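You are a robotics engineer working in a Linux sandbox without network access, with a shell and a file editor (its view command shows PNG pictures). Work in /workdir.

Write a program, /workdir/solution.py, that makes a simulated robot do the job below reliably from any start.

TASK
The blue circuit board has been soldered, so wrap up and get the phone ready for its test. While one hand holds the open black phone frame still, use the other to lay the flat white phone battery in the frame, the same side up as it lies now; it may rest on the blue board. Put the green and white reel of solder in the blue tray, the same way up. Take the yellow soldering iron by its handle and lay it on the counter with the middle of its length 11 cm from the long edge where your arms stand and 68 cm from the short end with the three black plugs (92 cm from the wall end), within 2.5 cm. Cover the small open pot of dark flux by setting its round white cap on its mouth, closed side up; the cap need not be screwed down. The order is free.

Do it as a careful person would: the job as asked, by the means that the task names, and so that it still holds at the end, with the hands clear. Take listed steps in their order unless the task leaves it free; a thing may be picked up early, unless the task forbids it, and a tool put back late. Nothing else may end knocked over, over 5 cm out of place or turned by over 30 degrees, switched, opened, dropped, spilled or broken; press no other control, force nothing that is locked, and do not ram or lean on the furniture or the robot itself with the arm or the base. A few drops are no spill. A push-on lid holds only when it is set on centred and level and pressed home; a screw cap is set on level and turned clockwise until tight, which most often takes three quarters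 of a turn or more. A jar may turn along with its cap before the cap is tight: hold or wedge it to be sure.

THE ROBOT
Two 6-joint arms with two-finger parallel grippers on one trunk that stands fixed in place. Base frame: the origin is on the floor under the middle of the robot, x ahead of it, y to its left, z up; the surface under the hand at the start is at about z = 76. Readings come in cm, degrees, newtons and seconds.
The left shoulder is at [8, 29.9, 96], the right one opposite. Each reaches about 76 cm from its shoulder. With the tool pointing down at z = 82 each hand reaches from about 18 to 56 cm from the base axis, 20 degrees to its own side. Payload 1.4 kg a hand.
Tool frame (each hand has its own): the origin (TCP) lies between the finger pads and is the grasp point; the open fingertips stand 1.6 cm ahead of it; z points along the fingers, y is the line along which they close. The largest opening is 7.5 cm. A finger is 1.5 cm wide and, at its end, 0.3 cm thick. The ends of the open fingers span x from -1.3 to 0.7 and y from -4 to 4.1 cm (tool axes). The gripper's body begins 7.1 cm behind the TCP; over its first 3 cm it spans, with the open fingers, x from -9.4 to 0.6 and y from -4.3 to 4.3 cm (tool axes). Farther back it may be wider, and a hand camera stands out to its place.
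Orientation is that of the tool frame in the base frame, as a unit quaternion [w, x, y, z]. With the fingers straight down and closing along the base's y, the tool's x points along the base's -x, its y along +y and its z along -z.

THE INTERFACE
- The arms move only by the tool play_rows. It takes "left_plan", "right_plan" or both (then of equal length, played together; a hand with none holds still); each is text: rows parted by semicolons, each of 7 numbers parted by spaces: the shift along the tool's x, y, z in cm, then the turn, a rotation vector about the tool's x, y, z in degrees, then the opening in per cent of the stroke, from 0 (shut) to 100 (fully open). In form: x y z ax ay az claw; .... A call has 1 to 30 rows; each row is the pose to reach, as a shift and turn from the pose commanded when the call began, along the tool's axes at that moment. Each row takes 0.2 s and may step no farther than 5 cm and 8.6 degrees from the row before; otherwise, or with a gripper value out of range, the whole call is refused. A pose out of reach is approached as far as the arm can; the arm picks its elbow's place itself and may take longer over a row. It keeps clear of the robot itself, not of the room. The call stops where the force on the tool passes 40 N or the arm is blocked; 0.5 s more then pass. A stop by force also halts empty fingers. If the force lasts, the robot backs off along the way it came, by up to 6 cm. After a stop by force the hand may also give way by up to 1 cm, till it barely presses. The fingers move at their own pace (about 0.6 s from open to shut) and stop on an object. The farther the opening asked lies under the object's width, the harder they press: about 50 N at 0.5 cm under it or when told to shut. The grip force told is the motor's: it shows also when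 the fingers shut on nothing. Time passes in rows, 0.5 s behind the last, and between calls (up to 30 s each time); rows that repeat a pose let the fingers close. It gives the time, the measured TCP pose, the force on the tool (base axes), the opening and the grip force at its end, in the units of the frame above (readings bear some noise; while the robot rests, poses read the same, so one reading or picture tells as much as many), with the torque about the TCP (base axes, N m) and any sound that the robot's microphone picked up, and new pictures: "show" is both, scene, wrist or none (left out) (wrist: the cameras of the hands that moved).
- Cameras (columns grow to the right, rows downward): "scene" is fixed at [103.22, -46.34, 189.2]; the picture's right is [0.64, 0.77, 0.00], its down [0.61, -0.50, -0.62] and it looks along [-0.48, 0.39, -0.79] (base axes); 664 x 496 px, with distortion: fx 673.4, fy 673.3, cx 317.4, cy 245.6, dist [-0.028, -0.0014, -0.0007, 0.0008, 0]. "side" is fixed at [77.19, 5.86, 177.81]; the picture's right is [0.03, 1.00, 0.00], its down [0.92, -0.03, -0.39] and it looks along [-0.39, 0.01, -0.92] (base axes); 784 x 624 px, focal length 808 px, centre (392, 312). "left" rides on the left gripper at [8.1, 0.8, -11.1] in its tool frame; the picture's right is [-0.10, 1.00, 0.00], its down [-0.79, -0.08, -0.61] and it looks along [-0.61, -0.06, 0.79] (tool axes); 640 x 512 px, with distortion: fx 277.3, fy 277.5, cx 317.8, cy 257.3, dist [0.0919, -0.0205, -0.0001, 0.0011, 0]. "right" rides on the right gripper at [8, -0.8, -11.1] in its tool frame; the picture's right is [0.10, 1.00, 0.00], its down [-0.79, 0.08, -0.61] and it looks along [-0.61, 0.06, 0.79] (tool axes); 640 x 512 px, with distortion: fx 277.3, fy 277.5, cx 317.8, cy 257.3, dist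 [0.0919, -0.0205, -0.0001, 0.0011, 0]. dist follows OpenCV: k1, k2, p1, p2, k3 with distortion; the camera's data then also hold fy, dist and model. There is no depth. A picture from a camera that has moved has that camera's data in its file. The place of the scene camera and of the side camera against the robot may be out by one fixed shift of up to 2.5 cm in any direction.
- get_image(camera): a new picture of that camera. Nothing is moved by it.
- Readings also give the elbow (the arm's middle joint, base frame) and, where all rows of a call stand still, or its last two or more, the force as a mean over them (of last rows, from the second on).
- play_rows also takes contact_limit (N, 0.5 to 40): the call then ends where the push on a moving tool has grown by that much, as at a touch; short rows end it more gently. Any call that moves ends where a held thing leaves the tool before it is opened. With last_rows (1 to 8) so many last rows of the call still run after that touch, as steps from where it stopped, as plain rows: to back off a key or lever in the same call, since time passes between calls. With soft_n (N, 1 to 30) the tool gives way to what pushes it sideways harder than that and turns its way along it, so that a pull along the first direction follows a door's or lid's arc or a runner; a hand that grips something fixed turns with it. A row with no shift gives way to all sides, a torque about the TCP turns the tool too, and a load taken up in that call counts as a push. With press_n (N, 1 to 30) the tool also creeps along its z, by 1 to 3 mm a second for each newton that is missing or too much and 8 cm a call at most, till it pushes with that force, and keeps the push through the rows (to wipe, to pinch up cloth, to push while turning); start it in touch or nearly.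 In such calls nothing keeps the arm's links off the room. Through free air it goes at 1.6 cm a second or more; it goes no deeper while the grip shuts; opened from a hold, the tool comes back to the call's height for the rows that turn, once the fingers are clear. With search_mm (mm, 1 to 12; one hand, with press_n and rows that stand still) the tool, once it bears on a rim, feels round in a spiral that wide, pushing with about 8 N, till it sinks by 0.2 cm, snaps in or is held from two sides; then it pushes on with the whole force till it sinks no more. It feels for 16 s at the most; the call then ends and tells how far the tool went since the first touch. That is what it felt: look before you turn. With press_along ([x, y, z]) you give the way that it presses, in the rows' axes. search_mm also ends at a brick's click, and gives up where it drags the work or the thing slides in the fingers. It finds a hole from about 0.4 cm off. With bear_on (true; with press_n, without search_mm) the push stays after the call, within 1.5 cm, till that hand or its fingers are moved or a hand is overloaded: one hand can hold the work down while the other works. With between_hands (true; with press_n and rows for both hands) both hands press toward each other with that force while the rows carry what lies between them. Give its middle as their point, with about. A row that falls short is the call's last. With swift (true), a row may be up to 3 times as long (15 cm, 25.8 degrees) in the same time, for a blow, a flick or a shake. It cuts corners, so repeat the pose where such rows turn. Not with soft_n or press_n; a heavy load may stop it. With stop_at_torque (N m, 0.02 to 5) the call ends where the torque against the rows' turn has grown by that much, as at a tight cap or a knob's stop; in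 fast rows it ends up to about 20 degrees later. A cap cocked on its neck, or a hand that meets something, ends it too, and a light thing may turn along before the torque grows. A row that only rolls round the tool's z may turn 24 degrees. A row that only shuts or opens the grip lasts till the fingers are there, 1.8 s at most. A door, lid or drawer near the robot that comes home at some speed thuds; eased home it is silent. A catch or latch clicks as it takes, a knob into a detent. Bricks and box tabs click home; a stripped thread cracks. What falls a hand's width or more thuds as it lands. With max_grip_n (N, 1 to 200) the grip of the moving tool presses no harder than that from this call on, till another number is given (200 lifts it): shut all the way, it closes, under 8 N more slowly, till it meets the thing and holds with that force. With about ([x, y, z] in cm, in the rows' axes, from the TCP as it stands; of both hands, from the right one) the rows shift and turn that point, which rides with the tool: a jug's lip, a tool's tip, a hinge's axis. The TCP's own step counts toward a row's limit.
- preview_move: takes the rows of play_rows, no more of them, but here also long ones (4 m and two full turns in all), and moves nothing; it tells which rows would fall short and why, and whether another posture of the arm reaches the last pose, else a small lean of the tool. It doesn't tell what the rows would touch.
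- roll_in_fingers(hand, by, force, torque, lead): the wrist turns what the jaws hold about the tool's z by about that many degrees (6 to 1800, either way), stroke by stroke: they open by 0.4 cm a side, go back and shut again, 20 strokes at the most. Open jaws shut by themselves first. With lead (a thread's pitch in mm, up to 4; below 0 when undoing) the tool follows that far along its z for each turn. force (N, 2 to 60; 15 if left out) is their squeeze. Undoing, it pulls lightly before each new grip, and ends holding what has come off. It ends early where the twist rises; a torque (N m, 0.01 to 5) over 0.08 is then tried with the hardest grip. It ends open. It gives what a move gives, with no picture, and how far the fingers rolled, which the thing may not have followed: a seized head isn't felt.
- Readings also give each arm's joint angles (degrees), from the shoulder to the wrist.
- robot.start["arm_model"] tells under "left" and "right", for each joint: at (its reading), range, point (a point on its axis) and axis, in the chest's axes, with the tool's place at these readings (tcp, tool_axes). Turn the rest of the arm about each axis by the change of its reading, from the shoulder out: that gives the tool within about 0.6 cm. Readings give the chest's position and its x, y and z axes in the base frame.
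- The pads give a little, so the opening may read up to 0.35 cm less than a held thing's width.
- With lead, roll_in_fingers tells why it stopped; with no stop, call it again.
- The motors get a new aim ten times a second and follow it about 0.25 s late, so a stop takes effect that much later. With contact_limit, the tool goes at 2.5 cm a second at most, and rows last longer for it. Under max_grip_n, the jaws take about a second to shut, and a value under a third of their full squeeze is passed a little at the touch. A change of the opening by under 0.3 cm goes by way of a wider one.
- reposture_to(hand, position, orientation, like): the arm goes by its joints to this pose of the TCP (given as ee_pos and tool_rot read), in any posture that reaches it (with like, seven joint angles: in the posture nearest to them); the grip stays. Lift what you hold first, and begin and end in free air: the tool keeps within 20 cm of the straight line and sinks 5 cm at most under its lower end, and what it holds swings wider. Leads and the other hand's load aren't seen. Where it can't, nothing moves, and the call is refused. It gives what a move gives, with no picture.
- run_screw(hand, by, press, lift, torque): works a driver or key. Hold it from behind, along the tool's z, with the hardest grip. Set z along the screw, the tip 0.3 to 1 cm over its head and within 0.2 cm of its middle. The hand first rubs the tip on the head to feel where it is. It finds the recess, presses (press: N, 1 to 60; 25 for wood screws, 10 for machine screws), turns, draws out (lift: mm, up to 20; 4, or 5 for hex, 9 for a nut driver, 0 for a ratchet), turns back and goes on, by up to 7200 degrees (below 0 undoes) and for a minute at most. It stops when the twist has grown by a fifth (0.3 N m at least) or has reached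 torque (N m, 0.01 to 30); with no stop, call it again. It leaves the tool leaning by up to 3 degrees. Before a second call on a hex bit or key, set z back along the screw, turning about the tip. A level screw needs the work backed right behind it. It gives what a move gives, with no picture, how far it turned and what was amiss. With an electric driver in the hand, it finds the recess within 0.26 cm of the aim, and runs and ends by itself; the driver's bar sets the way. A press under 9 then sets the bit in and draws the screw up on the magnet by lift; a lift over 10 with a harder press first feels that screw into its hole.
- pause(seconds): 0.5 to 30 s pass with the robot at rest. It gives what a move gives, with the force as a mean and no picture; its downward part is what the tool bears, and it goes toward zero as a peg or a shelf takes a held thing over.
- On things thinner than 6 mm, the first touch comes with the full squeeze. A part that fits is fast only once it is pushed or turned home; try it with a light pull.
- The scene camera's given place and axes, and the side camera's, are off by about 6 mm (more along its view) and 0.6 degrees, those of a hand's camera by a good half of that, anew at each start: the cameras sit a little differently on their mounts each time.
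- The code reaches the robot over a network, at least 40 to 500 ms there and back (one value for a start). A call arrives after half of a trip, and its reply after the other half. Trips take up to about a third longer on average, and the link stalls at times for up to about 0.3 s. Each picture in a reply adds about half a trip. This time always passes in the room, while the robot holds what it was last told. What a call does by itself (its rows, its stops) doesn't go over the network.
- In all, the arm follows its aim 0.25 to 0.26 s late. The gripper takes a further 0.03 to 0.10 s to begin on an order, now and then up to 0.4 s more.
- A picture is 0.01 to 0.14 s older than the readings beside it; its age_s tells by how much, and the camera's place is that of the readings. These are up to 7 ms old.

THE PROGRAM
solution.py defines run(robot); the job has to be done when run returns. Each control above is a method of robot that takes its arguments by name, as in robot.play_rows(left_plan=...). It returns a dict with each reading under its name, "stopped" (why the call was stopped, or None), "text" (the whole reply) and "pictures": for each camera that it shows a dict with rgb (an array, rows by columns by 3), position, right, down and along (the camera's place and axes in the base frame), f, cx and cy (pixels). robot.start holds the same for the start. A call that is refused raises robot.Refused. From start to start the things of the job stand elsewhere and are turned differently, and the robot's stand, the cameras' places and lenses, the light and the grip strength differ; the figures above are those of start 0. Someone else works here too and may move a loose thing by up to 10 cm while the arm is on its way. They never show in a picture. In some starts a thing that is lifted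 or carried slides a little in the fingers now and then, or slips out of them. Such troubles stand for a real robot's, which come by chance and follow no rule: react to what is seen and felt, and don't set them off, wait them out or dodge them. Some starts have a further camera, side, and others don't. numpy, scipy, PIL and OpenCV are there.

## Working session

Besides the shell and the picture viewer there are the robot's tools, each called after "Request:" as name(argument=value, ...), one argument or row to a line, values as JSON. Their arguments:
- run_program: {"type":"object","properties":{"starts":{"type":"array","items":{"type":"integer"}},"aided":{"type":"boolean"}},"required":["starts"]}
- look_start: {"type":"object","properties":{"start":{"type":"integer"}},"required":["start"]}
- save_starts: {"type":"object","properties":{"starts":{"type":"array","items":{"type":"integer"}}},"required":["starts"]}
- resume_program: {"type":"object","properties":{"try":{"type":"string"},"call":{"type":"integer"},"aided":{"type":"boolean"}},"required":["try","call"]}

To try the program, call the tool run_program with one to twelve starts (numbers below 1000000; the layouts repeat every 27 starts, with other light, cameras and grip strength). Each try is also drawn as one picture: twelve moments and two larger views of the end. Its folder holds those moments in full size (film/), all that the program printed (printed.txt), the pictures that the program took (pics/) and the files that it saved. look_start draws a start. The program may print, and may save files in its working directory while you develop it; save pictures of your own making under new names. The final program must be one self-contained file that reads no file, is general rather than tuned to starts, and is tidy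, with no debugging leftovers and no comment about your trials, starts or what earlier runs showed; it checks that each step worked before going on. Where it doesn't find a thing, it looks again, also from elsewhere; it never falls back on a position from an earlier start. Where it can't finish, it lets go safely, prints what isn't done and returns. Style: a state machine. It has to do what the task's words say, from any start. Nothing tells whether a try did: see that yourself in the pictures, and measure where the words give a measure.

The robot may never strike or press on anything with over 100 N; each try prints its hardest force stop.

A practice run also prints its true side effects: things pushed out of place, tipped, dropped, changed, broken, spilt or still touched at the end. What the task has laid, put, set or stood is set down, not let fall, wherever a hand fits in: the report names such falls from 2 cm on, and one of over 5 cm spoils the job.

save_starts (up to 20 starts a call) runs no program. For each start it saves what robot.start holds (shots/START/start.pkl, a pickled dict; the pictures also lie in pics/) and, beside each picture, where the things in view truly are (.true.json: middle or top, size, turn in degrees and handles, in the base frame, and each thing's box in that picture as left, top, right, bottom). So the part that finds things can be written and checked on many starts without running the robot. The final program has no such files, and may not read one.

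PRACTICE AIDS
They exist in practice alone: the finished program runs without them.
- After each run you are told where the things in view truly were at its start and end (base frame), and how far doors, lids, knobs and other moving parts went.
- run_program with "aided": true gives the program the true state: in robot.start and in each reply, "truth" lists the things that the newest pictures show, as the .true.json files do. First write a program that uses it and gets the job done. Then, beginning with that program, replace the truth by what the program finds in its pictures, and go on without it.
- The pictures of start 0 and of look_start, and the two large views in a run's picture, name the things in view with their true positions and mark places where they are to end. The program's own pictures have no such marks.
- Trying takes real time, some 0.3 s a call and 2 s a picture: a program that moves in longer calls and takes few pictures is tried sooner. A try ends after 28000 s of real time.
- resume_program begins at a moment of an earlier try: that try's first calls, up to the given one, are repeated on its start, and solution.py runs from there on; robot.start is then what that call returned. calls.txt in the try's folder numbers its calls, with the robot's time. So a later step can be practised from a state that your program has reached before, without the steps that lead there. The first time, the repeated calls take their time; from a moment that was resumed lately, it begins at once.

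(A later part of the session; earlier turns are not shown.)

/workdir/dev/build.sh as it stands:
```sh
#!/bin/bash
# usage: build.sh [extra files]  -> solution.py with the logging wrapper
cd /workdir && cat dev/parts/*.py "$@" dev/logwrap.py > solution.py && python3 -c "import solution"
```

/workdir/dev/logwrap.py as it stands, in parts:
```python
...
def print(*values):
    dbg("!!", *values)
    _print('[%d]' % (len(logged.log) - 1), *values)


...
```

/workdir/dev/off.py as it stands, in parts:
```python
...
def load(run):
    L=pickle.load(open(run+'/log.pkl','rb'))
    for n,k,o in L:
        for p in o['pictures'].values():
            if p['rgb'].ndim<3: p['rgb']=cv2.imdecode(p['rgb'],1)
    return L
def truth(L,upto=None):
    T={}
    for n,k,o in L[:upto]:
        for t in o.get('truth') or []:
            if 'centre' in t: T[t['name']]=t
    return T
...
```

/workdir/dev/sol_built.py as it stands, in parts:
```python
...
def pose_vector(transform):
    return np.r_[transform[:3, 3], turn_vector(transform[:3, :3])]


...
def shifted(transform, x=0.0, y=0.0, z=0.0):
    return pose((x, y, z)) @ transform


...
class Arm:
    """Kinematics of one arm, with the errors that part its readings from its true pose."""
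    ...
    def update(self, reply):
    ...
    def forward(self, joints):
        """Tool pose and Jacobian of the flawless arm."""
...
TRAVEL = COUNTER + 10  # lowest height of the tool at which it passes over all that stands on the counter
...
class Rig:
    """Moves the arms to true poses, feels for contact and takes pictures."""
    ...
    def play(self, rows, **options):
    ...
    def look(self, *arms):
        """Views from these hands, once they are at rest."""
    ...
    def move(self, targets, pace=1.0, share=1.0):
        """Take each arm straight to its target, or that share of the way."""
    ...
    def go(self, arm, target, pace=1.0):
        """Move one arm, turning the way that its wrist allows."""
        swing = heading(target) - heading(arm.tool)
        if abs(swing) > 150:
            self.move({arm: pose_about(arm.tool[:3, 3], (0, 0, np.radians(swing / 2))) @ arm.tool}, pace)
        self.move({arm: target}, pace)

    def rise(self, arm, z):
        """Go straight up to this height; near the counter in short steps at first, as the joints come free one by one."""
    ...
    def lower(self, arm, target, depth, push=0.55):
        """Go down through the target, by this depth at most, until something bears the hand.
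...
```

```bash
cd /workdir; grep -v "lower\|rise\|errors" runs/016_start21/trace.txt | sed -n '/locate battery/,/grasp battery/p' | head -28| cut -c1-140; grep -B3 "reel is no" runs/016_start{18,21}/trace.txt | cut -c1-150; cat > dev/fh.py <<'E'
# frame motion before / during / after the hold
import sys,pickle,re,numpy as np
np.set_printoptions(precision=1,suppress=True,linewidth=200)
for run in sys.argv[1:]:
    L=pickle.load(open(run+'/log.pkl','rb'));tr=open(run+'/trace.txt').read()
    h=[int(x) for x in re.findall(r'\[(\d+)\] hold battery',tr)][-1];c=[int(x) for x in re.findall(r'\[(\d+)\] carry battery',tr)][-1]
    F=[(i,t) for i,(n,k,o) in enumerate(L) for t in o.get('truth') or [] if t['name']=='phone frame']
    at=lambda f:np.r_[f['centre'][:2],f['yaw']]
    b=at([t for i,t in F if i<c][-1]);d=at([t for i,t in F if i>c][0]);e=at(F[-1][1])
    P=np.array([L[i][2]['right_ee_pos'] for i in range(c-9,c+1)])
    up=next(i for i in range(c,len(L)) if 'right_plan' in L[i][1] and i>c);Q=np.array([L[i][2]['right_ee_pos'] for i in range(up-1,up+8)])
    k=np.argmax(P[:,2]<P[-1,2]+0.2);m=np.argmax(Q[:,2]>Q[0,2]+0.25)
    print(run[5:],'pre',b-at(F[0][1]),'press',d-b,'release',e-d,'| tip slide',P[-1,:2]-P[k,:2],'F',np.array(L[c][2]['right_wrist_force']),'rel',Q[m-1,:2]-Q[0,:2],m)
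E
python3 dev/fh.py runs/01[56]_start*
```

```text
[131] locate battery
[135]    find frame 0.39 [48.83 14.07 75.97] -91.01
[139]    find battery 0.48 [44.6  26.46 76.19] -89.81
[139] approach battery
[139]    plan 2.09 heading -89.81 -91.01 lean 28.00 roll [ 0.   -0.01] width 4.50 offset -0.00 goal [48.86 15.67 76.47] -91.01
[142]    confirm battery 0.23 [-1.13  0.15] 2.04
[142] !! approach: the battery is no longer where it was
[142] recover battery
[147] choose battery
[148] locate battery
[152]    find frame 0.41 [48.95 14.04 75.91] -90.94
[156]    find battery 0.50 [44.56 26.45 76.18] -89.94
[156] approach battery
[156]    plan 2.07 heading -89.94 -90.94 lean 28.00 roll [ 0. -0.] width 4.50 offset -0.00 goal [48.98 15.64 76.41] -90.94
[159]    confirm battery 0.25 [-1.09  0.19] 2.15
[159] !! approach: the battery is no longer where it was
[159] recover battery
[164] choose battery
[165] locate battery
[169]    find frame 0.40 [48.94 14.06 75.93] -90.97
[173]    find battery 0.46 [44.56 26.41 76.18] -89.92
[173] approach battery
[173]    plan 2.07 heading -89.92 -90.97 lean 28.00 roll [ 0.   -0.01] width 4.50 offset 0.00 goal [48.97 15.66 76.43] -90.97
[176]    confirm battery 0.22 [-1.07  0.21] 2.13
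[176] grasp battery
[242] locate battery
[246]    find frame 0.31 [48.88 14.01 75.84] -90.66
[246]    find battery 0.73 [48.85 15.25 76.33] -91.14
runs/016_start18/trace.txt-[71] approach reel
runs/016_start18/trace.txt-[71]    plan 0.40 heading -45.00 -25.00 lean 28.00 roll [0. 0.] width 5.40 offset 0.00 goal [ 51.48 -17.32  76.4 ] -5.25
runs/016_start18/trace.txt-[74]    confirm reel 0.00 [2.5  0.96] 0
runs/016_start18/trace.txt:[74] !! approach: the reel is no longer where it was
--
runs/016_start21/trace.txt-[73] approach reel
runs/016_start21/trace.txt-[73]    plan 0.14 heading -0.00 -0.00 lean 28.00 roll [0. 0.] width 5.40 offset -0.00 goal [ 45.3  -16.12  76.4 ] 63.19
runs/016_start21/trace.txt-[76]    confirm reel 0.00 [ 1.4 -1.6] 0
runs/016_start21/trace.txt:[76] !! approach: the reel is no longer where it was
015_start0 pre [0.2 0.2 1. ] press [0. 0. 0.] release [-0.6 -0.2  3. ] | tip slide [0.1 0.2] F [-1.7 -1.8  5.7] rel [-0.2 -0.2] 6
015_start1 pre [0.2 0.2 1. ] press [0. 0. 0.] release [-0.6 -0.3  2. ] | tip slide [0.3 0.1] F [-1.6 -1.4  4.8] rel [-0.4 -0.3] 7
015_start13 pre [0.3 0.3 1. ] press [0. 0. 0.] release [-0.6 -0.4  1. ] | tip slide [0.5 0. ] F [0.9 1.2 4.5] rel [-0.6 -0.2] 7
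015_start15 pre [0.3 0.3 1. ] press [0. 0. 0.] release [-0.4 -0.3 -1. ] | tip slide [0.  0.5] F [3.  0.4 4.3] rel [-0.2 -0.4] 7
015_start16 pre [0.2 0.1 1. ] press [0. 0. 0.] release [-0.5 -0.4  0. ] | tip slide [0.  0.2] F [-0.1  0.4  6.4] rel [-0.4 -0.3] 7
015_start17 pre [0.3 0.4 1. ] press [0. 0. 0.] release [-0.2 -0.4  1. ] | tip slide [0.4 0.3] F [4.  4.7 1.5] rel [-0.4 -0.3] 7
015_start2 pre [0.3 0.3 1. ] press [0. 0. 0.] release [-0.4 -0.5  0. ] | tip slide [0.4 0.3] F [0.6 0.6 3.2] rel [-0.5 -0.3] 7
015_start5 pre [0.2 0.2 1. ] press [0. 0. 0.] release [-0.3 -0.4  0. ] | tip slide [0.2 0.2] F [-2.  -1.7  5.4] rel [-0.4 -0.2] 8
015_start6 pre [0.3 0.3 1. ] press [0. 0. 0.] release [-0.6 -0.4  2. ] | tip slide [0.4 0.3] F [-0.9 -1.4  3.9] rel [-0.4 -0.3] 6
015_start7 pre [0.3 0.5 0. ] press [0. 0. 0.] release [-0.7 -0.3  3. ] | tip slide [0.1 0.1] F [-6.2 -4.4  5.5] rel [-0.4 -0.3] 7
015_start8 pre [0.1 0.1 1. ] press [0. 0. 0.] release [-0.4 -0.2  0. ] | tip slide [0.2 0. ] F [-2.3 -0.4  5.4] rel [-0.5 -0.3] 6
015_start9 pre [0.2 0.2 1. ] press [0. 0. 0.] release [-0.5 -0.3  1. ] | tip slide [0.4 0. ] F [1.8 2.2 4.7] rel [-0.5 -0.2] 5
016_start16 pre [0.1 0.1 1. ] press [0. 0. 0.] release [-0.4 -0.2  0. ] | tip slide [0.2 0. ] F [-2.9 -2.1  6. ] rel [-0.3 -0.4] 8
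016_start18 pre [0.2 0.2 1. ] press [0. 0. 0.] release [-0.4 -0.5 -1. ] | tip slide [ 0.4 -0. ] F [1.3 1.2 3.9] rel [-0.5 -0.3] 7
016_start19 pre [0.2 0.2 1. ] press [0. 0. 0.] release [-0.4 -0.3  0. ] | tip slide [0.3 0.2] F [-0.3  1.4  4.9] rel [-0.1 -0.5] 8
016_start21 pre [0.3 0.3 1. ] press [0. 0. 0.] release [-0.4 -0.4  0. ] | tip slide [0.4 0. ] F [1.1 1.3 3. ] rel [-0.2 -0.4] 8
016_start22 pre [0.3 0.3 1. ] press [0. 0. 0.] release [-0.4 -0.4  1. ] | tip slide [0.4 0.1] F [-3.  -2.3  4.9] rel [-0.4 -0.3] 7
016_start23 pre [0.2 0.2 1. ] press [0. 0. 0.] release [-1.  -0.3  4. ] | tip slide [ 0.4 -0.1] F [1.8 0.8 4.5] rel [-0.5 -0.3] 7
016_start24 pre [0.2 0.3 1. ] press [0. 0. 0.] release [-0.7 -0.3  2. ] | tip slide [0.2 0.2] F [1.6 1.1 5. ] rel [-0.3 -0.5] 8
016_start25 pre [0.2 0.2 1. ] press [0. 0. 0.] release [-0.4 -0.4  0. ] | tip slide [ 0.2 -0. ] F [-1.6  0.1  5.8] rel [-0.5 -0.5] 7
016_start26 pre [0.2 0.1 1. ] press [0. 0. 0.] release [-0.4 -0.2  0. ] | tip slide [ 0.2 -0.1] F [3.7 2.9 5. ] rel [-0.4 -0.2] 6
016_start9 pre [0.2 0.3 1. ] press [0. 0. 0.] release [-0.3 -0.4  0. ] | tip slide [0.3 0.1] F [0.4 0.7 5.6] rel [-0.5 -0.2] 7
```

```bash
cd /workdir; sed -n '/hold battery/,/carry battery/p' runs/016_start23/trace.txt | cut -c1-120; cat > dev/x_hold.py <<'E'


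def _exp(robot):
    import re, ast
    src = "/workdir/runs/016_start23"
    L = _pickle.load(open(src + "/log.pkl", "rb"))
    rig = Rig.__new__(Rig)
    rig.robot = robot
    rig.arms = rig.left, rig.right = [Arm(side, L[0][2]) for side in ("left", "right")]
    for a, e in zip(rig.arms, re.findall(r'errors (\[.*?\]) (\[.*?\])', open(src + "/trace.txt").read())[-1]):
        a.errors = np.array(ast.literal_eval(e))
        a.update(robot.start)
    arm = rig.right
    arm.opening = rig.left.opening = 0.0
    hover = arm.tool
    at = lambda: np.r_[logged.truth["phone frame"]["centre"][:2], logged.truth["phone frame"]["yaw"]]
    rig.look(arm)
    f0 = at()

    def swing(cm):
        joints = arm.joints.copy()
        tool, jacobian = arm.forward(joints)
        joints[1] += cm / jacobian[2, 1]
        way = pose_vector(np.linalg.inv(tool) @ arm.forward(joints)[0]) * np.repeat([1, 180 / np.pi], 3)
        n = int(abs(cm)) + 1
        rig.play({arm: np.outer(np.arange(1, n + 1) / n, way)})

    for rep in range(2):
        for press_kind, release_kind in ("Aa", "Ab", "Ac", "Bb", "Bc"):
            f = at()
            press = shifted(hover, *(f - f0)[:2], -3.5)
            rig.go(arm, shifted(press, z=5.5), 0.3)
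            rig.go(arm, shifted(press, z=3.5), 0.3)
            h = rig.lower(arm, press, 0.8, push=2.3 if press_kind == "A" else 0.55)
            if press_kind == "B":
                swing(-1.8)
            rig.play({arm: np.zeros((3, 6))})
            g, F, p = at(), arm.force, arm.tool[:3, 3]
            if release_kind == "b":
                rig.move({arm: shifted(arm.tool, z=7)})
            if release_kind == "c":
                swing(4.5)
            q = arm.tool[:3, 3]
            rig.rise(arm, TRAVEL - 2)
            print(press_kind, release_kind, "h %.2f" % h, "F", F.round(0), "press", g - f, "release", at() - g, "tip", q - p)


_run = _exp
E
dev/build.sh dev/x_hold.py
```

```text
[135] hold battery
[138]    confirm frame 0.33 [0.37 0.79] 0.18
[140]       lower [0.18 0.15 2.8 ] lag 0.00 ang 0.42
[141]       lower [0.07 0.09 1.67] lag 0.00 ang 0.19
[142]       lower [0.08 0.   1.34] lag 0.00 ang 0.14
[143]       lower [ 0.01 -0.03  0.95] lag 0.00 ang 0.17
[144]       lower [-0.02 -0.01  0.61] lag 0.00 ang 0.08
[145]       lower [-0.08  0.07  0.34] lag 0.00 ang 0.20
[146]       lower [0.01 0.08 0.26] lag 0.22 ang 0.29
[147]       lower [0.13 0.21 0.28] lag 0.54 ang 0.79
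[148]       lower [0.16 0.27 0.21] lag 0.76 ang 0.79
[149]       lower [0.18 0.25 0.21] lag 1.07 ang 0.93
[150]       lower [0.23 0.27 0.19] lag 1.35 ang 0.92
[151]       lower [0.23 0.32 0.18] lag 1.64 ang 0.97
[152]       lower [0.23 0.32 0.2 ] lag 1.96 ang 0.97
[153]       lower [0.24 0.25 0.18] lag 2.24 ang 0.89
[154]       lower [0.21 0.22 0.13] lag 2.49 ang 0.87
[154]    height 0.13 [1.8 0.8 4.5]
[154] carry battery
```

Request:
resume_program(
  try="runs/016_start23",
  call=139,
  aided=true,
)

```text
start 23: the program ran to its end; ended at 598 s after 208 calls; force stops 0; side effects: none; picture: runs/017_start23/film.png
truly, at the start (base frame, cm): phone frame middle [49.5, 13.5, 76.3], turned -92.0 degrees; white phone battery middle [44.3, 27.5, 76.5], turned 129.0 degrees; solder reel middle [54.3, -38.3, 77.5], turned 82.0 degrees; blue parts tray top [48.6, -27.4, 76.3], turned -172.0 degrees; yellow soldering iron middle [58.3, 5.1, 77.1], turned 121.0 degrees; repair counter top [54.0, 18.0, 76.0], turned -90.0 degrees; white flux pot cap middle [44.8, 39.0, 76.5], turned -90.0 degrees; small flux pot middle [59.4, 27.9, 78.3], turned 107.0 degrees; blue circuit board middle [50.1, 14.9, 76.4], turned -94.0 degrees; yellow cord middle [46.9, 34.0, 76.7]; tiny port board middle [54.3, 16.3, 76.1], turned -90.0 degrees; metal shield plate middle [55.2, -12.5, 76.5], turned -128.0 degrees; blue parts tray middle [48.6, -27.4, 76.8], turned -172.0 degrees; glass screen guard middle [56.7, -12.0, 76.1], turned -151.0 degrees; black speaker module middle [58.5, 21.8, 76.2], turned -77.0 degrees; black back cover middle [57.4, -12.1, 76.3], turned -128.0 degrees
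truly, at the end (base frame, cm): phone frame middle [49.3, 13.3, 76.3], turned -92.0 degrees; white phone battery middle [49.6, 14.6, 76.7], turned 88.0 degrees; solder reel middle [50.3, -27.5, 77.9], turned 83.0 degrees; blue parts tray top [48.6, -27.4, 76.3], turned -172.0 degrees; yellow soldering iron middle [51.4, -4.1, 77.1], turned -170.0 degrees; repair counter top [54.0, 18.0, 76.0], turned -90.0 degrees; white flux pot cap middle [59.5, 27.6, 80.7], turned -111.0 degrees; small flux pot middle [59.5, 27.6, 78.3], turned 106.0 degrees; yellow cord middle [47.5, 34.8, 76.7]; blue parts tray middle [48.6, -27.4, 76.8], turned -172.0 degrees; green precision screwdriver middle [53.0, 38.2, 76.6], turned -25.0 degrees; burnt flux crumb middle [53.2, 28.2, 76.1], turned -90.0 degrees; cream cord middle [51.6, 47.5, 77.4]; long black lead middle [55.5, 42.5, 76.8]; grey adapter middle [56.8, 46.6, 78.8], turned -106.0 degrees; thin black wire middle [57.8, 38.2, 76.2]
truly, parts that move: warmer key slides from 0 (shut) to 2 (open) mm: -0 at the start, -0 to -0 on the way, -0 at the end
[208] Not done: lay the soldering iron at its place on the counter
```

```bash
cd /workdir; sed -i 's/^_run = _exp/run = _exp/' dev/x_hold.py; dev/build.sh dev/x_hold.py
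```

```text
(no output)
```

Request:
resume_program(
  try="runs/016_start23",
  call=139,
  aided=true,
)

```text
start 23: the program ran to its end; ended at 412 s after 221 calls; force stops 0; side effects: battery is still touched; picture: runs/018_start23/film.png
truly, at the start (base frame, cm): phone frame middle [49.5, 13.5, 76.3], turned -92.0 degrees; white phone battery middle [44.3, 27.5, 76.5], turned 129.0 degrees; solder reel middle [54.3, -38.3, 77.5], turned 82.0 degrees; blue parts tray top [48.6, -27.4, 76.3], turned -172.0 degrees; yellow soldering iron middle [58.3, 5.1, 77.1], turned 121.0 degrees; repair counter top [54.0, 18.0, 76.0], turned -90.0 degrees; white flux pot cap middle [44.8, 39.0, 76.5], turned -90.0 degrees; small flux pot middle [59.4, 27.9, 78.3], turned 107.0 degrees; blue circuit board middle [50.1, 14.9, 76.4], turned -94.0 degrees; yellow cord middle [46.9, 34.0, 76.7]; tiny port board middle [54.3, 16.3, 76.1], turned -90.0 degrees; metal shield plate middle [55.2, -12.5, 76.5], turned -128.0 degrees; blue parts tray middle [48.6, -27.4, 76.8], turned -172.0 degrees; glass screen guard middle [56.7, -12.0, 76.1], turned -151.0 degrees; black speaker module middle [58.5, 21.8, 76.2], turned -77.0 degrees; black back cover middle [57.4, -12.1, 76.3], turned -128.0 degrees
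truly, at the end (base frame, cm): phone frame middle [49.0, 12.8, 76.3], turned -95.0 degrees; white phone battery middle [50.3, 24.9, 80.0], turned 88.0 degrees; solder reel middle [50.3, -27.5, 77.9], turned 83.0 degrees; blue parts tray top [48.6, -27.4, 76.3], turned -172.0 degrees; yellow soldering iron middle [51.2, -4.0, 77.1], turned -168.0 degrees; repair counter top [54.0, 18.0, 76.0], turned -90.0 degrees; white flux pot cap middle [44.8, 39.0, 76.5], turned -90.0 degrees; small flux pot middle [59.4, 27.9, 78.3], turned 107.0 degrees; burnt flux crumb middle [53.2, 28.2, 76.1], turned -90.0 degrees; black speaker module middle [58.5, 21.8, 76.2], turned -77.0 degrees; tiny port board middle [54.5, 16.4, 76.1], turned -91.0 degrees; blue circuit board middle [49.6, 14.2, 76.4], turned -98.0 degrees; green charging board middle [60.2, 23.7, 76.1], turned -58.0 degrees; yellow cord middle [47.4, 34.3, 76.7]; burnt brown sponge middle [62.0, 19.1, 77.0]; green precision screwdriver middle [53.0, 38.2, 76.6], turned -25.0 degrees
[30] A a h -0.19 F [-3. -3.  6.] press [0.4 0.3 1. ] release [-0.3 -0.5 -1. ] tip [0. 0. 0.]
[53] A b h -0.16 F [-0. -0.  5.] press [0.2 0.3 1. ] release [-0.9 -0.8 -2. ] tip [-1.99 -1.39  2.59]
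[77] A c h -0.13 F [-3. -2.  5.] press [0.4 0.3 1. ] release [-0.3 -0.4 -1. ] tip [-0.66 -0.64  0.45]
[94] B b h -0.07 F [-2. -2.  7.] press [0.6 0.7 1. ] release [-0.6 -0.6 -2. ] tip [-1.34 -1.03  2.64]
[113] B c h -0.03 F [-4. -3.  6.] press [0.2 0.3 0. ] release [0. 0. 0.] tip [-0.15 -0.07  0.95]
[142] A a h -0.12 F [-1. -1.  4.] press [0.1 0.3 0. ] release [-0.3 -0.3  0. ] tip [0. 0. 0.]
[165] A b h -0.13 F [-0. -1.  4.] press [0.3 0.2 0. ] release [-0.7 -0.8 -1. ] tip [-1.94 -1.8   2.32]
[188] A c h -0.15 F [2. 1. 5.] press [0.2 0.2 0. ] release [-0.2 -0.4  0. ] tip [-0.59 -0.74  0.4 ]
[204] B b h -0.01 F [-4. -2.  5.] press [0.4 0.5 0. ] release [-0.3 -0.3 -1. ] tip [-1.27 -0.93  3.21]
[221] B c h -0.04 F [-2. -2.  5.] press [0.3 0.3 1. ] release [0. 0. 0.] tip [ 0.08 -0.09  0.75]
```

```bash
cd /workdir && wc -l dev/parts/*.py && cat dev/build.sh && cat dev/x_hold.py && ls runs | tail -30
```

```text
    5 dev/parts/10_head.py
  159 dev/parts/20_arm.py
  116 dev/parts/30_view.py
  168 dev/parts/40_calib.py
  236 dev/parts/50_find.py
  157 dev/parts/60_rig.py
  532 dev/parts/70_job.py
 1373 total
#!/bin/bash
# usage: build.sh [extra files]  -> solution.py with the logging wrapper
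cd /workdir && cat dev/parts/*.py "$@" dev/logwrap.py > solution.py && python3 -c "import solution"


def _exp(robot):
    import re, ast
    src = "/workdir/runs/016_start23"
    L = _pickle.load(open(src + "/log.pkl", "rb"))
    rig = Rig.__new__(Rig)
    rig.robot = robot
    rig.arms = rig.left, rig.right = [Arm(side, L[0][2]) for side in ("left", "right")]
    for a, e in zip(rig.arms, re.findall(r'errors (\[.*?\]) (\[.*?\])', open(src + "/trace.txt").read())[-1]):
        a.errors = np.array(ast.literal_eval(e))
        a.update(robot.start)
    arm = rig.right
    arm.opening = rig.left.opening = 0.0
    hover = arm.tool
    at = lambda: np.r_[logged.truth["phone frame"]["centre"][:2], logged.truth["phone frame"]["yaw"]]
    rig.look(arm)
    f0 = at()

    def swing(cm):
        joints = arm.joints.copy()
        tool, jacobian = arm.forward(joints)
        joints[1] += cm / jacobian[2, 1]
        way = pose_vector(np.linalg.inv(tool) @ arm.forward(joints)[0]) * np.repeat([1, 180 / np.pi], 3)
        n = int(abs(cm)) + 1
        rig.play({arm: np.outer(np.arange(1, n + 1) / n, way)})

    for rep in range(2):
        for press_kind, release_kind in ("Aa", "Ab", "Ac", "Bb", "Bc"):
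            f = at()
            press = shifted(hover, *(f - f0)[:2], -3.5)
            rig.go(arm, shifted(press, z=5.5), 0.3)
            rig.go(arm, shifted(press, z=3.5), 0.3)
            h = rig.lower(arm, press, 0.8, push=2.3 if press_kind == "A" else 0.55)
            if press_kind == "B":
                swing(-1.8)
            rig.play({arm: np.zeros((3, 6))})
            g, F, p = at(), arm.force, arm.tool[:3, 3]
            if release_kind == "b":
                rig.move({arm: shifted(arm.tool, z=7)})
            if release_kind == "c":
                swing(4.5)
            q = arm.tool[:3, 3]
            rig.rise(arm, TRAVEL - 2)
            print(press_kind, release_kind, "h %.2f" % h, "F", F.round(0), "press", g - f, "release", at() - g, "tip", q - p)


run = _exp
014_start12
014_start14
014_start20
014_start3
014_start4
014_start8
015_start0
015_start1
015_start13
015_start15
015_start16
015_start17
015_start2
015_start5
015_start6
015_start7
015_start8
015_start9
016_start16
016_start18
016_start19
016_start21
016_start22
016_start23
016_start24
016_start25
016_start26
016_start9
017_start23
018_start23
```

```bash
cd /workdir && cat dev/parts/10_head.py dev/parts/20_arm.py dev/parts/60_rig.py
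```

```text
import cv2
import numpy as np
from scipy.spatial import ConvexHull

COUNTER = 76.0  # height of the counter top


# ---------------------------------------------------------------- geometry

def turn(vector):
    """Rotation matrix of a rotation vector in radians."""
    return cv2.Rodrigues(np.asarray(vector, float))[0]


def turn_vector(matrix):
    """Rotation vector of a rotation matrix."""
    sine = np.array([matrix[2, 1] - matrix[1, 2], matrix[0, 2] - matrix[2, 0], matrix[1, 0] - matrix[0, 1]]) / 2
    size = np.linalg.norm(sine)
    angle = np.arctan2(size, (np.trace(matrix) - 1) / 2)
    if angle > 3:
        return cv2.Rodrigues(np.ascontiguousarray(matrix))[0].ravel()
    return sine * (angle / size if size > 1e-12 else 1)


def pose(position=(0, 0, 0), rotation=np.eye(3)):
    result = np.eye(4)
    result[:3, :3], result[:3, 3] = rotation, position
    return result


def small_pose(values):
    return pose(values[:3], turn(values[3:]))


def pose_vector(transform):
    return np.r_[transform[:3, 3], turn_vector(transform[:3, :3])]


def pose_about(point, vector):
    rotation = turn(vector)
    return pose(point - rotation @ point, rotation)


def apply(transform, points):
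    return points @ transform[:3, :3].T + transform[:3, 3]


def nearest_rotation(columns):
    u, _, v = np.linalg.svd(np.array(columns, float).T)
    return u @ v


def flat_pose(x, y, yaw=0.0, z=COUNTER):
    """Pose of a thing that lies flat, yaw in degrees."""
    return pose((x, y, z), turn((0, 0, np.radians(yaw))))


def yaw_of(transform):
    return np.degrees(np.arctan2(transform[1, 0], transform[0, 0]))


def tilt_of(transform):
    return np.degrees(np.arccos(min(transform[2, 2], 1)))


def levelled(transform):
    return flat_pose(*transform[:2, 3], yaw_of(transform), transform[2, 3])


def tool_pose(position, yaw=0.0, lean=0.0, roll=0.0):
    """Fingers down, then swung sideways by roll, forward by lean and round the vertical by yaw."""
    yaw, lean, roll = np.radians([yaw, lean, roll])
    return pose(position, turn((0, 0, yaw)) @ turn((0, -lean, 0)) @ turn((roll, 0, 0)) @ np.diag([-1.0, 1, -1]))


def shifted(transform, x=0.0, y=0.0, z=0.0):
    return pose((x, y, z)) @ transform


def difference(start, end):
    """Distance in cm and angle in degrees between two poses."""
    return (np.linalg.norm(end[:3, 3] - start[:3, 3]),
            np.degrees(np.linalg.norm(turn_vector(start[:3, :3].T @ end[:3, :3]))))


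# ---------------------------------------------------------------- the arms

class Arm:
    """Kinematics of one arm, with the errors that part its readings from its true pose."""

    # One standard deviation of: joint offsets, shift and tilt of the arm's foot, shift and tilt of the camera.
    SPREAD = np.r_[np.radians([1, 0.7, 0.7, 2.5, 2.5, 2.5]), [0.7] * 3, np.radians([0.5] * 3),
                   [0.25, 0.25, 0.4], np.radians([0.4] * 3)]
    PLAY = np.radians([0.14, 0, 0, 0.06, 0.05, 0])  # how far each link trails its motor, either way

    def __init__(self, side, start):
        model = start["arm_model"][side]
        chest = np.array(start["chest position"], float)
        self.side = side
        self.region = (28, 78, -25, 62) if side == "left" else (28, 78, -82, 25)  # of the counter that it can see
        self.used = [i for i, axis in enumerate(model["axis"]) if any(axis)]
        self.zero = np.radians(model["at"])[self.used]
        self.limits = np.radians(model["range"])[self.used]
        self.axes = np.array(model["axis"])[self.used]
        self.axes /= np.linalg.norm(self.axes, axis=1, keepdims=True)
        self.points = np.array(model["point"])[self.used] + chest
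        self.home = pose(model["tcp"] + chest, nearest_rotation(model["tool_axes"]))
        self.errors = np.zeros(len(self.SPREAD))
        self.opening, self.joints = 100.0, np.radians(start[side + "_joint angles"])[self.used]
        self.update(start)

    def update(self, reply):
        w, *vector = reply[self.side + "_tool_rot"]
        angle = 2 * np.arctan2(np.linalg.norm(vector), w)
        motors = np.radians(reply[self.side + "_joint angles"])[self.used]
        self.joints = np.clip(self.joints, motors - self.PLAY, motors + self.PLAY)
        self.backlash = self.forward(self.joints)[0] @ np.linalg.inv(self.forward(motors)[0])
        self.read = self.backlash @ pose(reply[self.side + "_ee_pos"], turn(np.array(vector) * angle / np.linalg.norm(vector)))
        self.gap = reply[self.side + "_finger_gap"]
        self.force = np.array(reply[self.side + "_wrist_force"])

    def forward(self, joints):
        """Tool pose and Jacobian of the flawless arm."""
        chain, axes, points = np.eye(4), [], []
        for axis, point, angle in zip(self.axes, self.points, joints - self.zero):
            axes.append(chain[:3, :3] @ axis)
            points.append(apply(chain, point))
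            chain = chain @ pose_about(point, axis * angle)
        tool = chain @ self.home
        return tool, np.vstack([np.cross(axes, tool[:3, 3] - np.array(points)).T, np.transpose(axes)])

    def inverse(self, target, joints=None):
        """Joint angles at which the flawless arm has this pose, and by how much it falls short."""
        joints = np.radians([0, 45, 70, 50, 90, 0]) if joints is None else joints
        weight = np.array([1, 1, 1, 20, 20, 20])
        for _ in range(25):
            tool, jacobian = self.forward(joints)
            miss = weight * np.r_[target[:3, 3] - tool[:3, 3], turn_vector(target[:3, :3] @ tool[:3, :3].T)]
            if np.linalg.norm(miss) < 1e-3:
                break
            jacobian = jacobian * weight[:, None]
            step = np.linalg.solve(jacobian.T @ jacobian + 0.3 * np.eye(6), jacobian.T @ miss)
            joints = np.clip(joints + step * min(1, 0.5 / np.abs(step).max()), *self.limits.T)
        return joints, np.linalg.norm(miss)

    def foot(self, errors):
        return shifted(pose_about(self.points[1], errors[9:12]), *errors[6:9])

    def correction(self, joints, errors):
        """The transform that takes a pose as read to the true one."""
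        return self.foot(errors) @ self.forward(joints + errors[:6])[0] @ np.linalg.inv(self.forward(joints)[0])

    @property
    def tool(self):
        return self.correction(self.joints, self.errors) @ self.read

    def joints_for(self, target, near=None):
        """Joint readings at which the tool truly has this pose, and by how much it falls short."""
        joints, short = self.inverse(np.linalg.inv(self.foot(self.errors)) @ target, near)
        return joints - self.errors[:6], short

    def reading_for(self, target):
        """The pose that is read when the tool truly has this one."""
        return np.linalg.inv(self.correction(self.joints_for(target)[0], self.errors)) @ target


# ---------------------------------------------------------------- motion

STROKE = 7.5  # widest opening of the fingers
GRIP_POINT = np.array([0.05, 0, 1.2])  # between the ends of the pads, in the tool frame
TRAVEL = COUNTER + 10  # lowest height of the tool at which it passes over all that stands on the counter


class Trouble(Exception):
    """A step went wrong; the message says how."""


def wrap(angle, period=360):
    return (angle + period / 2) % period - period / 2


def heading(tool):
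    return np.degrees(np.arctan2(-tool[0, 1], tool[1, 1]))


def at_height(transform, z):
    return shifted(transform, z=z - transform[2, 3])


def apart(first, second):
    """Level distance between two poses."""
    return np.linalg.norm(first[:2, 3] - second[:2, 3])


def hand_pose(point, yaw, lean, roll=0.0, gap=0.0):
    """The grip point stands over this point, and the lower fingertip reaches down to its height."""
    hand = tool_pose(point, yaw, lean, roll) @ pose(-GRIP_POINT)
    return shifted(hand, z=point[2] - apply(hand, np.array([0.6, -np.sign(roll) * gap / 2, 1.6]))[2])


def strain(arm, hand):
    """How near this pose brings the arm to its limits, or its elbow to straight; infinite if it is out of reach."""
    joints, short = arm.joints_for(hand)
    room = np.degrees(np.minimum(joints - arm.limits[:, 0], arm.limits[:, 1] - joints)) - (0, 0, 24, 0, 0, 0)
    return np.inf if short > 0.05 or room.min() < 3 else np.sum((8 / room) ** 2)


def in_reach(arm, hand):
    """This pose, drawn back toward the shoulder if it would overstretch the arm."""
    inward = (arm.points[1] - hand[:3, 3]) * (1, 1, 0)
    drawn = (shifted(hand, *back * inward / np.linalg.norm(inward)) for back in np.arange(0, 8, 0.5))
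    return next((each for each in drawn if strain(arm, each) < np.inf), hand)


def hand_points(hand, gap):
    """Points all over a hand."""
    shares = np.linspace(0, 1, 5)[:, None, None, None]
    return apply(hand, np.vstack([(solid + shares * (solid[:, None] - solid)).reshape(-1, 3) for solid in hand_solids(gap)]))


def clearance(hand, gap, points):
    """How far these points stay from a hand."""
    local = np.c_[apply(np.linalg.inv(hand), points), np.ones(len(points))]
    return min((local @ ConvexHull(solid).equations.T).max(1).min() for solid in hand_solids(gap))


def viewpoint(arm, point, aside, height=22):
    """A pose from which the hand's camera looks down on this point, as steeply as the arm's reach allows."""
    yaw = np.degrees(np.arctan2(*(point - arm.points[0])[1::-1]))
    for lean in range(0, 50, 4):
        back = height * np.tan(np.radians(lean + 18))
        target = tool_pose(apply(flat_pose(*point[:2], yaw), np.array([-back, aside, height])), yaw, lean) @ pose(-CAMERA)
        if strain(arm, target) < 0.3:
            break
    return target


class Rig:
    """Moves the arms to true poses, feels for contact and takes pictures."""

    def __init__(self, robot):
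        self.robot = robot
        self.arms = self.left, self.right = [Arm(side, robot.start) for side in ("left", "right")]

    def play(self, rows, **options):
        plans = {arm.side + "_plan": "; ".join(" ".join(f"{value:.3f}" for value in (*row, arm.opening)) for row in rows[arm])
                 for arm in rows}
        try:
            reply = self.robot.play_rows(**plans, **options)
        except self.robot.Refused as refusal:
            raise Trouble(f"a move was refused: {refusal}") from refusal
        for arm in self.arms:
            arm.update(reply)
        if reply["stopped"]:
            raise Trouble(f"a move was stopped: {reply['stopped']}")
        return reply

    def look(self, *arms):
        """Views from these hands, once they are at rest."""
        for _ in range(4):
            before = [np.r_[arm.joints, arm.gap / 20] for arm in arms]
            reply = self.play({arm: np.zeros((1, 6)) for arm in arms}, show="wrist")
            if np.abs(np.subtract(before, [np.r_[arm.joints, arm.gap / 20] for arm in arms])).max() < 0.03:
                break
        return [View(arm, reply["pictures"][arm.side]) for arm in arms]

    def move(self, targets, pace=1.0, share=1.0):
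        """Take each arm straight to its target, or that share of the way."""
        units = share * np.repeat([1, 180 / np.pi], 3)
        ways = {arm: units * pose_vector(np.linalg.inv(arm.read) @ arm.reading_for(in_reach(arm, target)))
                for arm, target in targets.items()}
        length = max(max(np.linalg.norm(way[:3]) / 4, np.linalg.norm(way[3:]) / 8) for way in ways.values())
        count = min(int(length / pace) + 1, 30)
        self.play({arm: np.outer(np.arange(1, count + 1) / count, way) for arm, way in ways.items()})

    def go(self, arm, target, pace=1.0):
        """Move one arm, turning the way that its wrist allows."""
        swing = heading(target) - heading(arm.tool)
        if abs(swing) > 150:
            self.move({arm: pose_about(arm.tool[:3, 3], (0, 0, np.radians(swing / 2))) @ arm.tool}, pace)
        self.move({arm: target}, pace)

    def rise(self, arm, z):
        """Go straight up to this height; near the counter in short steps at first, as the joints come free one by one."""
        start = arm.tool
        for _ in range(20):
            height = arm.tool[2, 3]
            if height > z - 0.5:
                break
            creeping = height < min(start[2, 3] + 0.5, TRAVEL - 3)
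            self.move({arm: at_height(start, height + 0.6 if creeping else z)}, 0.4)
            dbg("      rise", arm.tool[:3, 3] - start[:3, 3])  # DBG

    def grip(self, arm, gap, force=200):
        arm.opening = 100 * min(gap / STROKE, 1)
        self.play({arm: np.zeros((3, 6))}, max_grip_n=force)

    def lower(self, arm, target, depth, push=0.55):
        """Go down through the target, by this depth at most, until something bears the hand.

        The joints are soft, so the hand presses by as much as it lags behind its command: `push` cm here.
        Gives the height over the target at which the hand came to rest.
        """
        lag = 0.0
        for _ in range(40):
            height = arm.tool[2, 3] - target[2, 3]
            if height < -depth or lag > max(push, 2.1 * ramp(height, 0.15, 1.2)):
                return height
            stride, share = np.clip(height - 1.2, 0.3, 1.0), 1.0 if apart(arm.tool, target) > 0.35 else 0.6
            self.move({arm: at_height(target, arm.tool[2, 3] - stride / share)}, share=share)
            sunk = height - (arm.tool[2, 3] - target[2, 3])
            lag = 0.0 if sunk > 0.6 * stride else lag + stride - sunk
            dbg("      lower", arm.tool[:3, 3] - target[:3, 3], "lag", lag, "ang", difference(arm.tool, target)[1])  # DBG
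            if apart(arm.tool, target) > 2:
                break
        raise Trouble("the hand was hindered on its way down")

    def park(self, arm):
        self.rise(arm, TRAVEL)
        arm.opening = 100.0
        self.go(arm, tool_pose((36, np.copysign(34, arm.points[0][1]), 97)))
```

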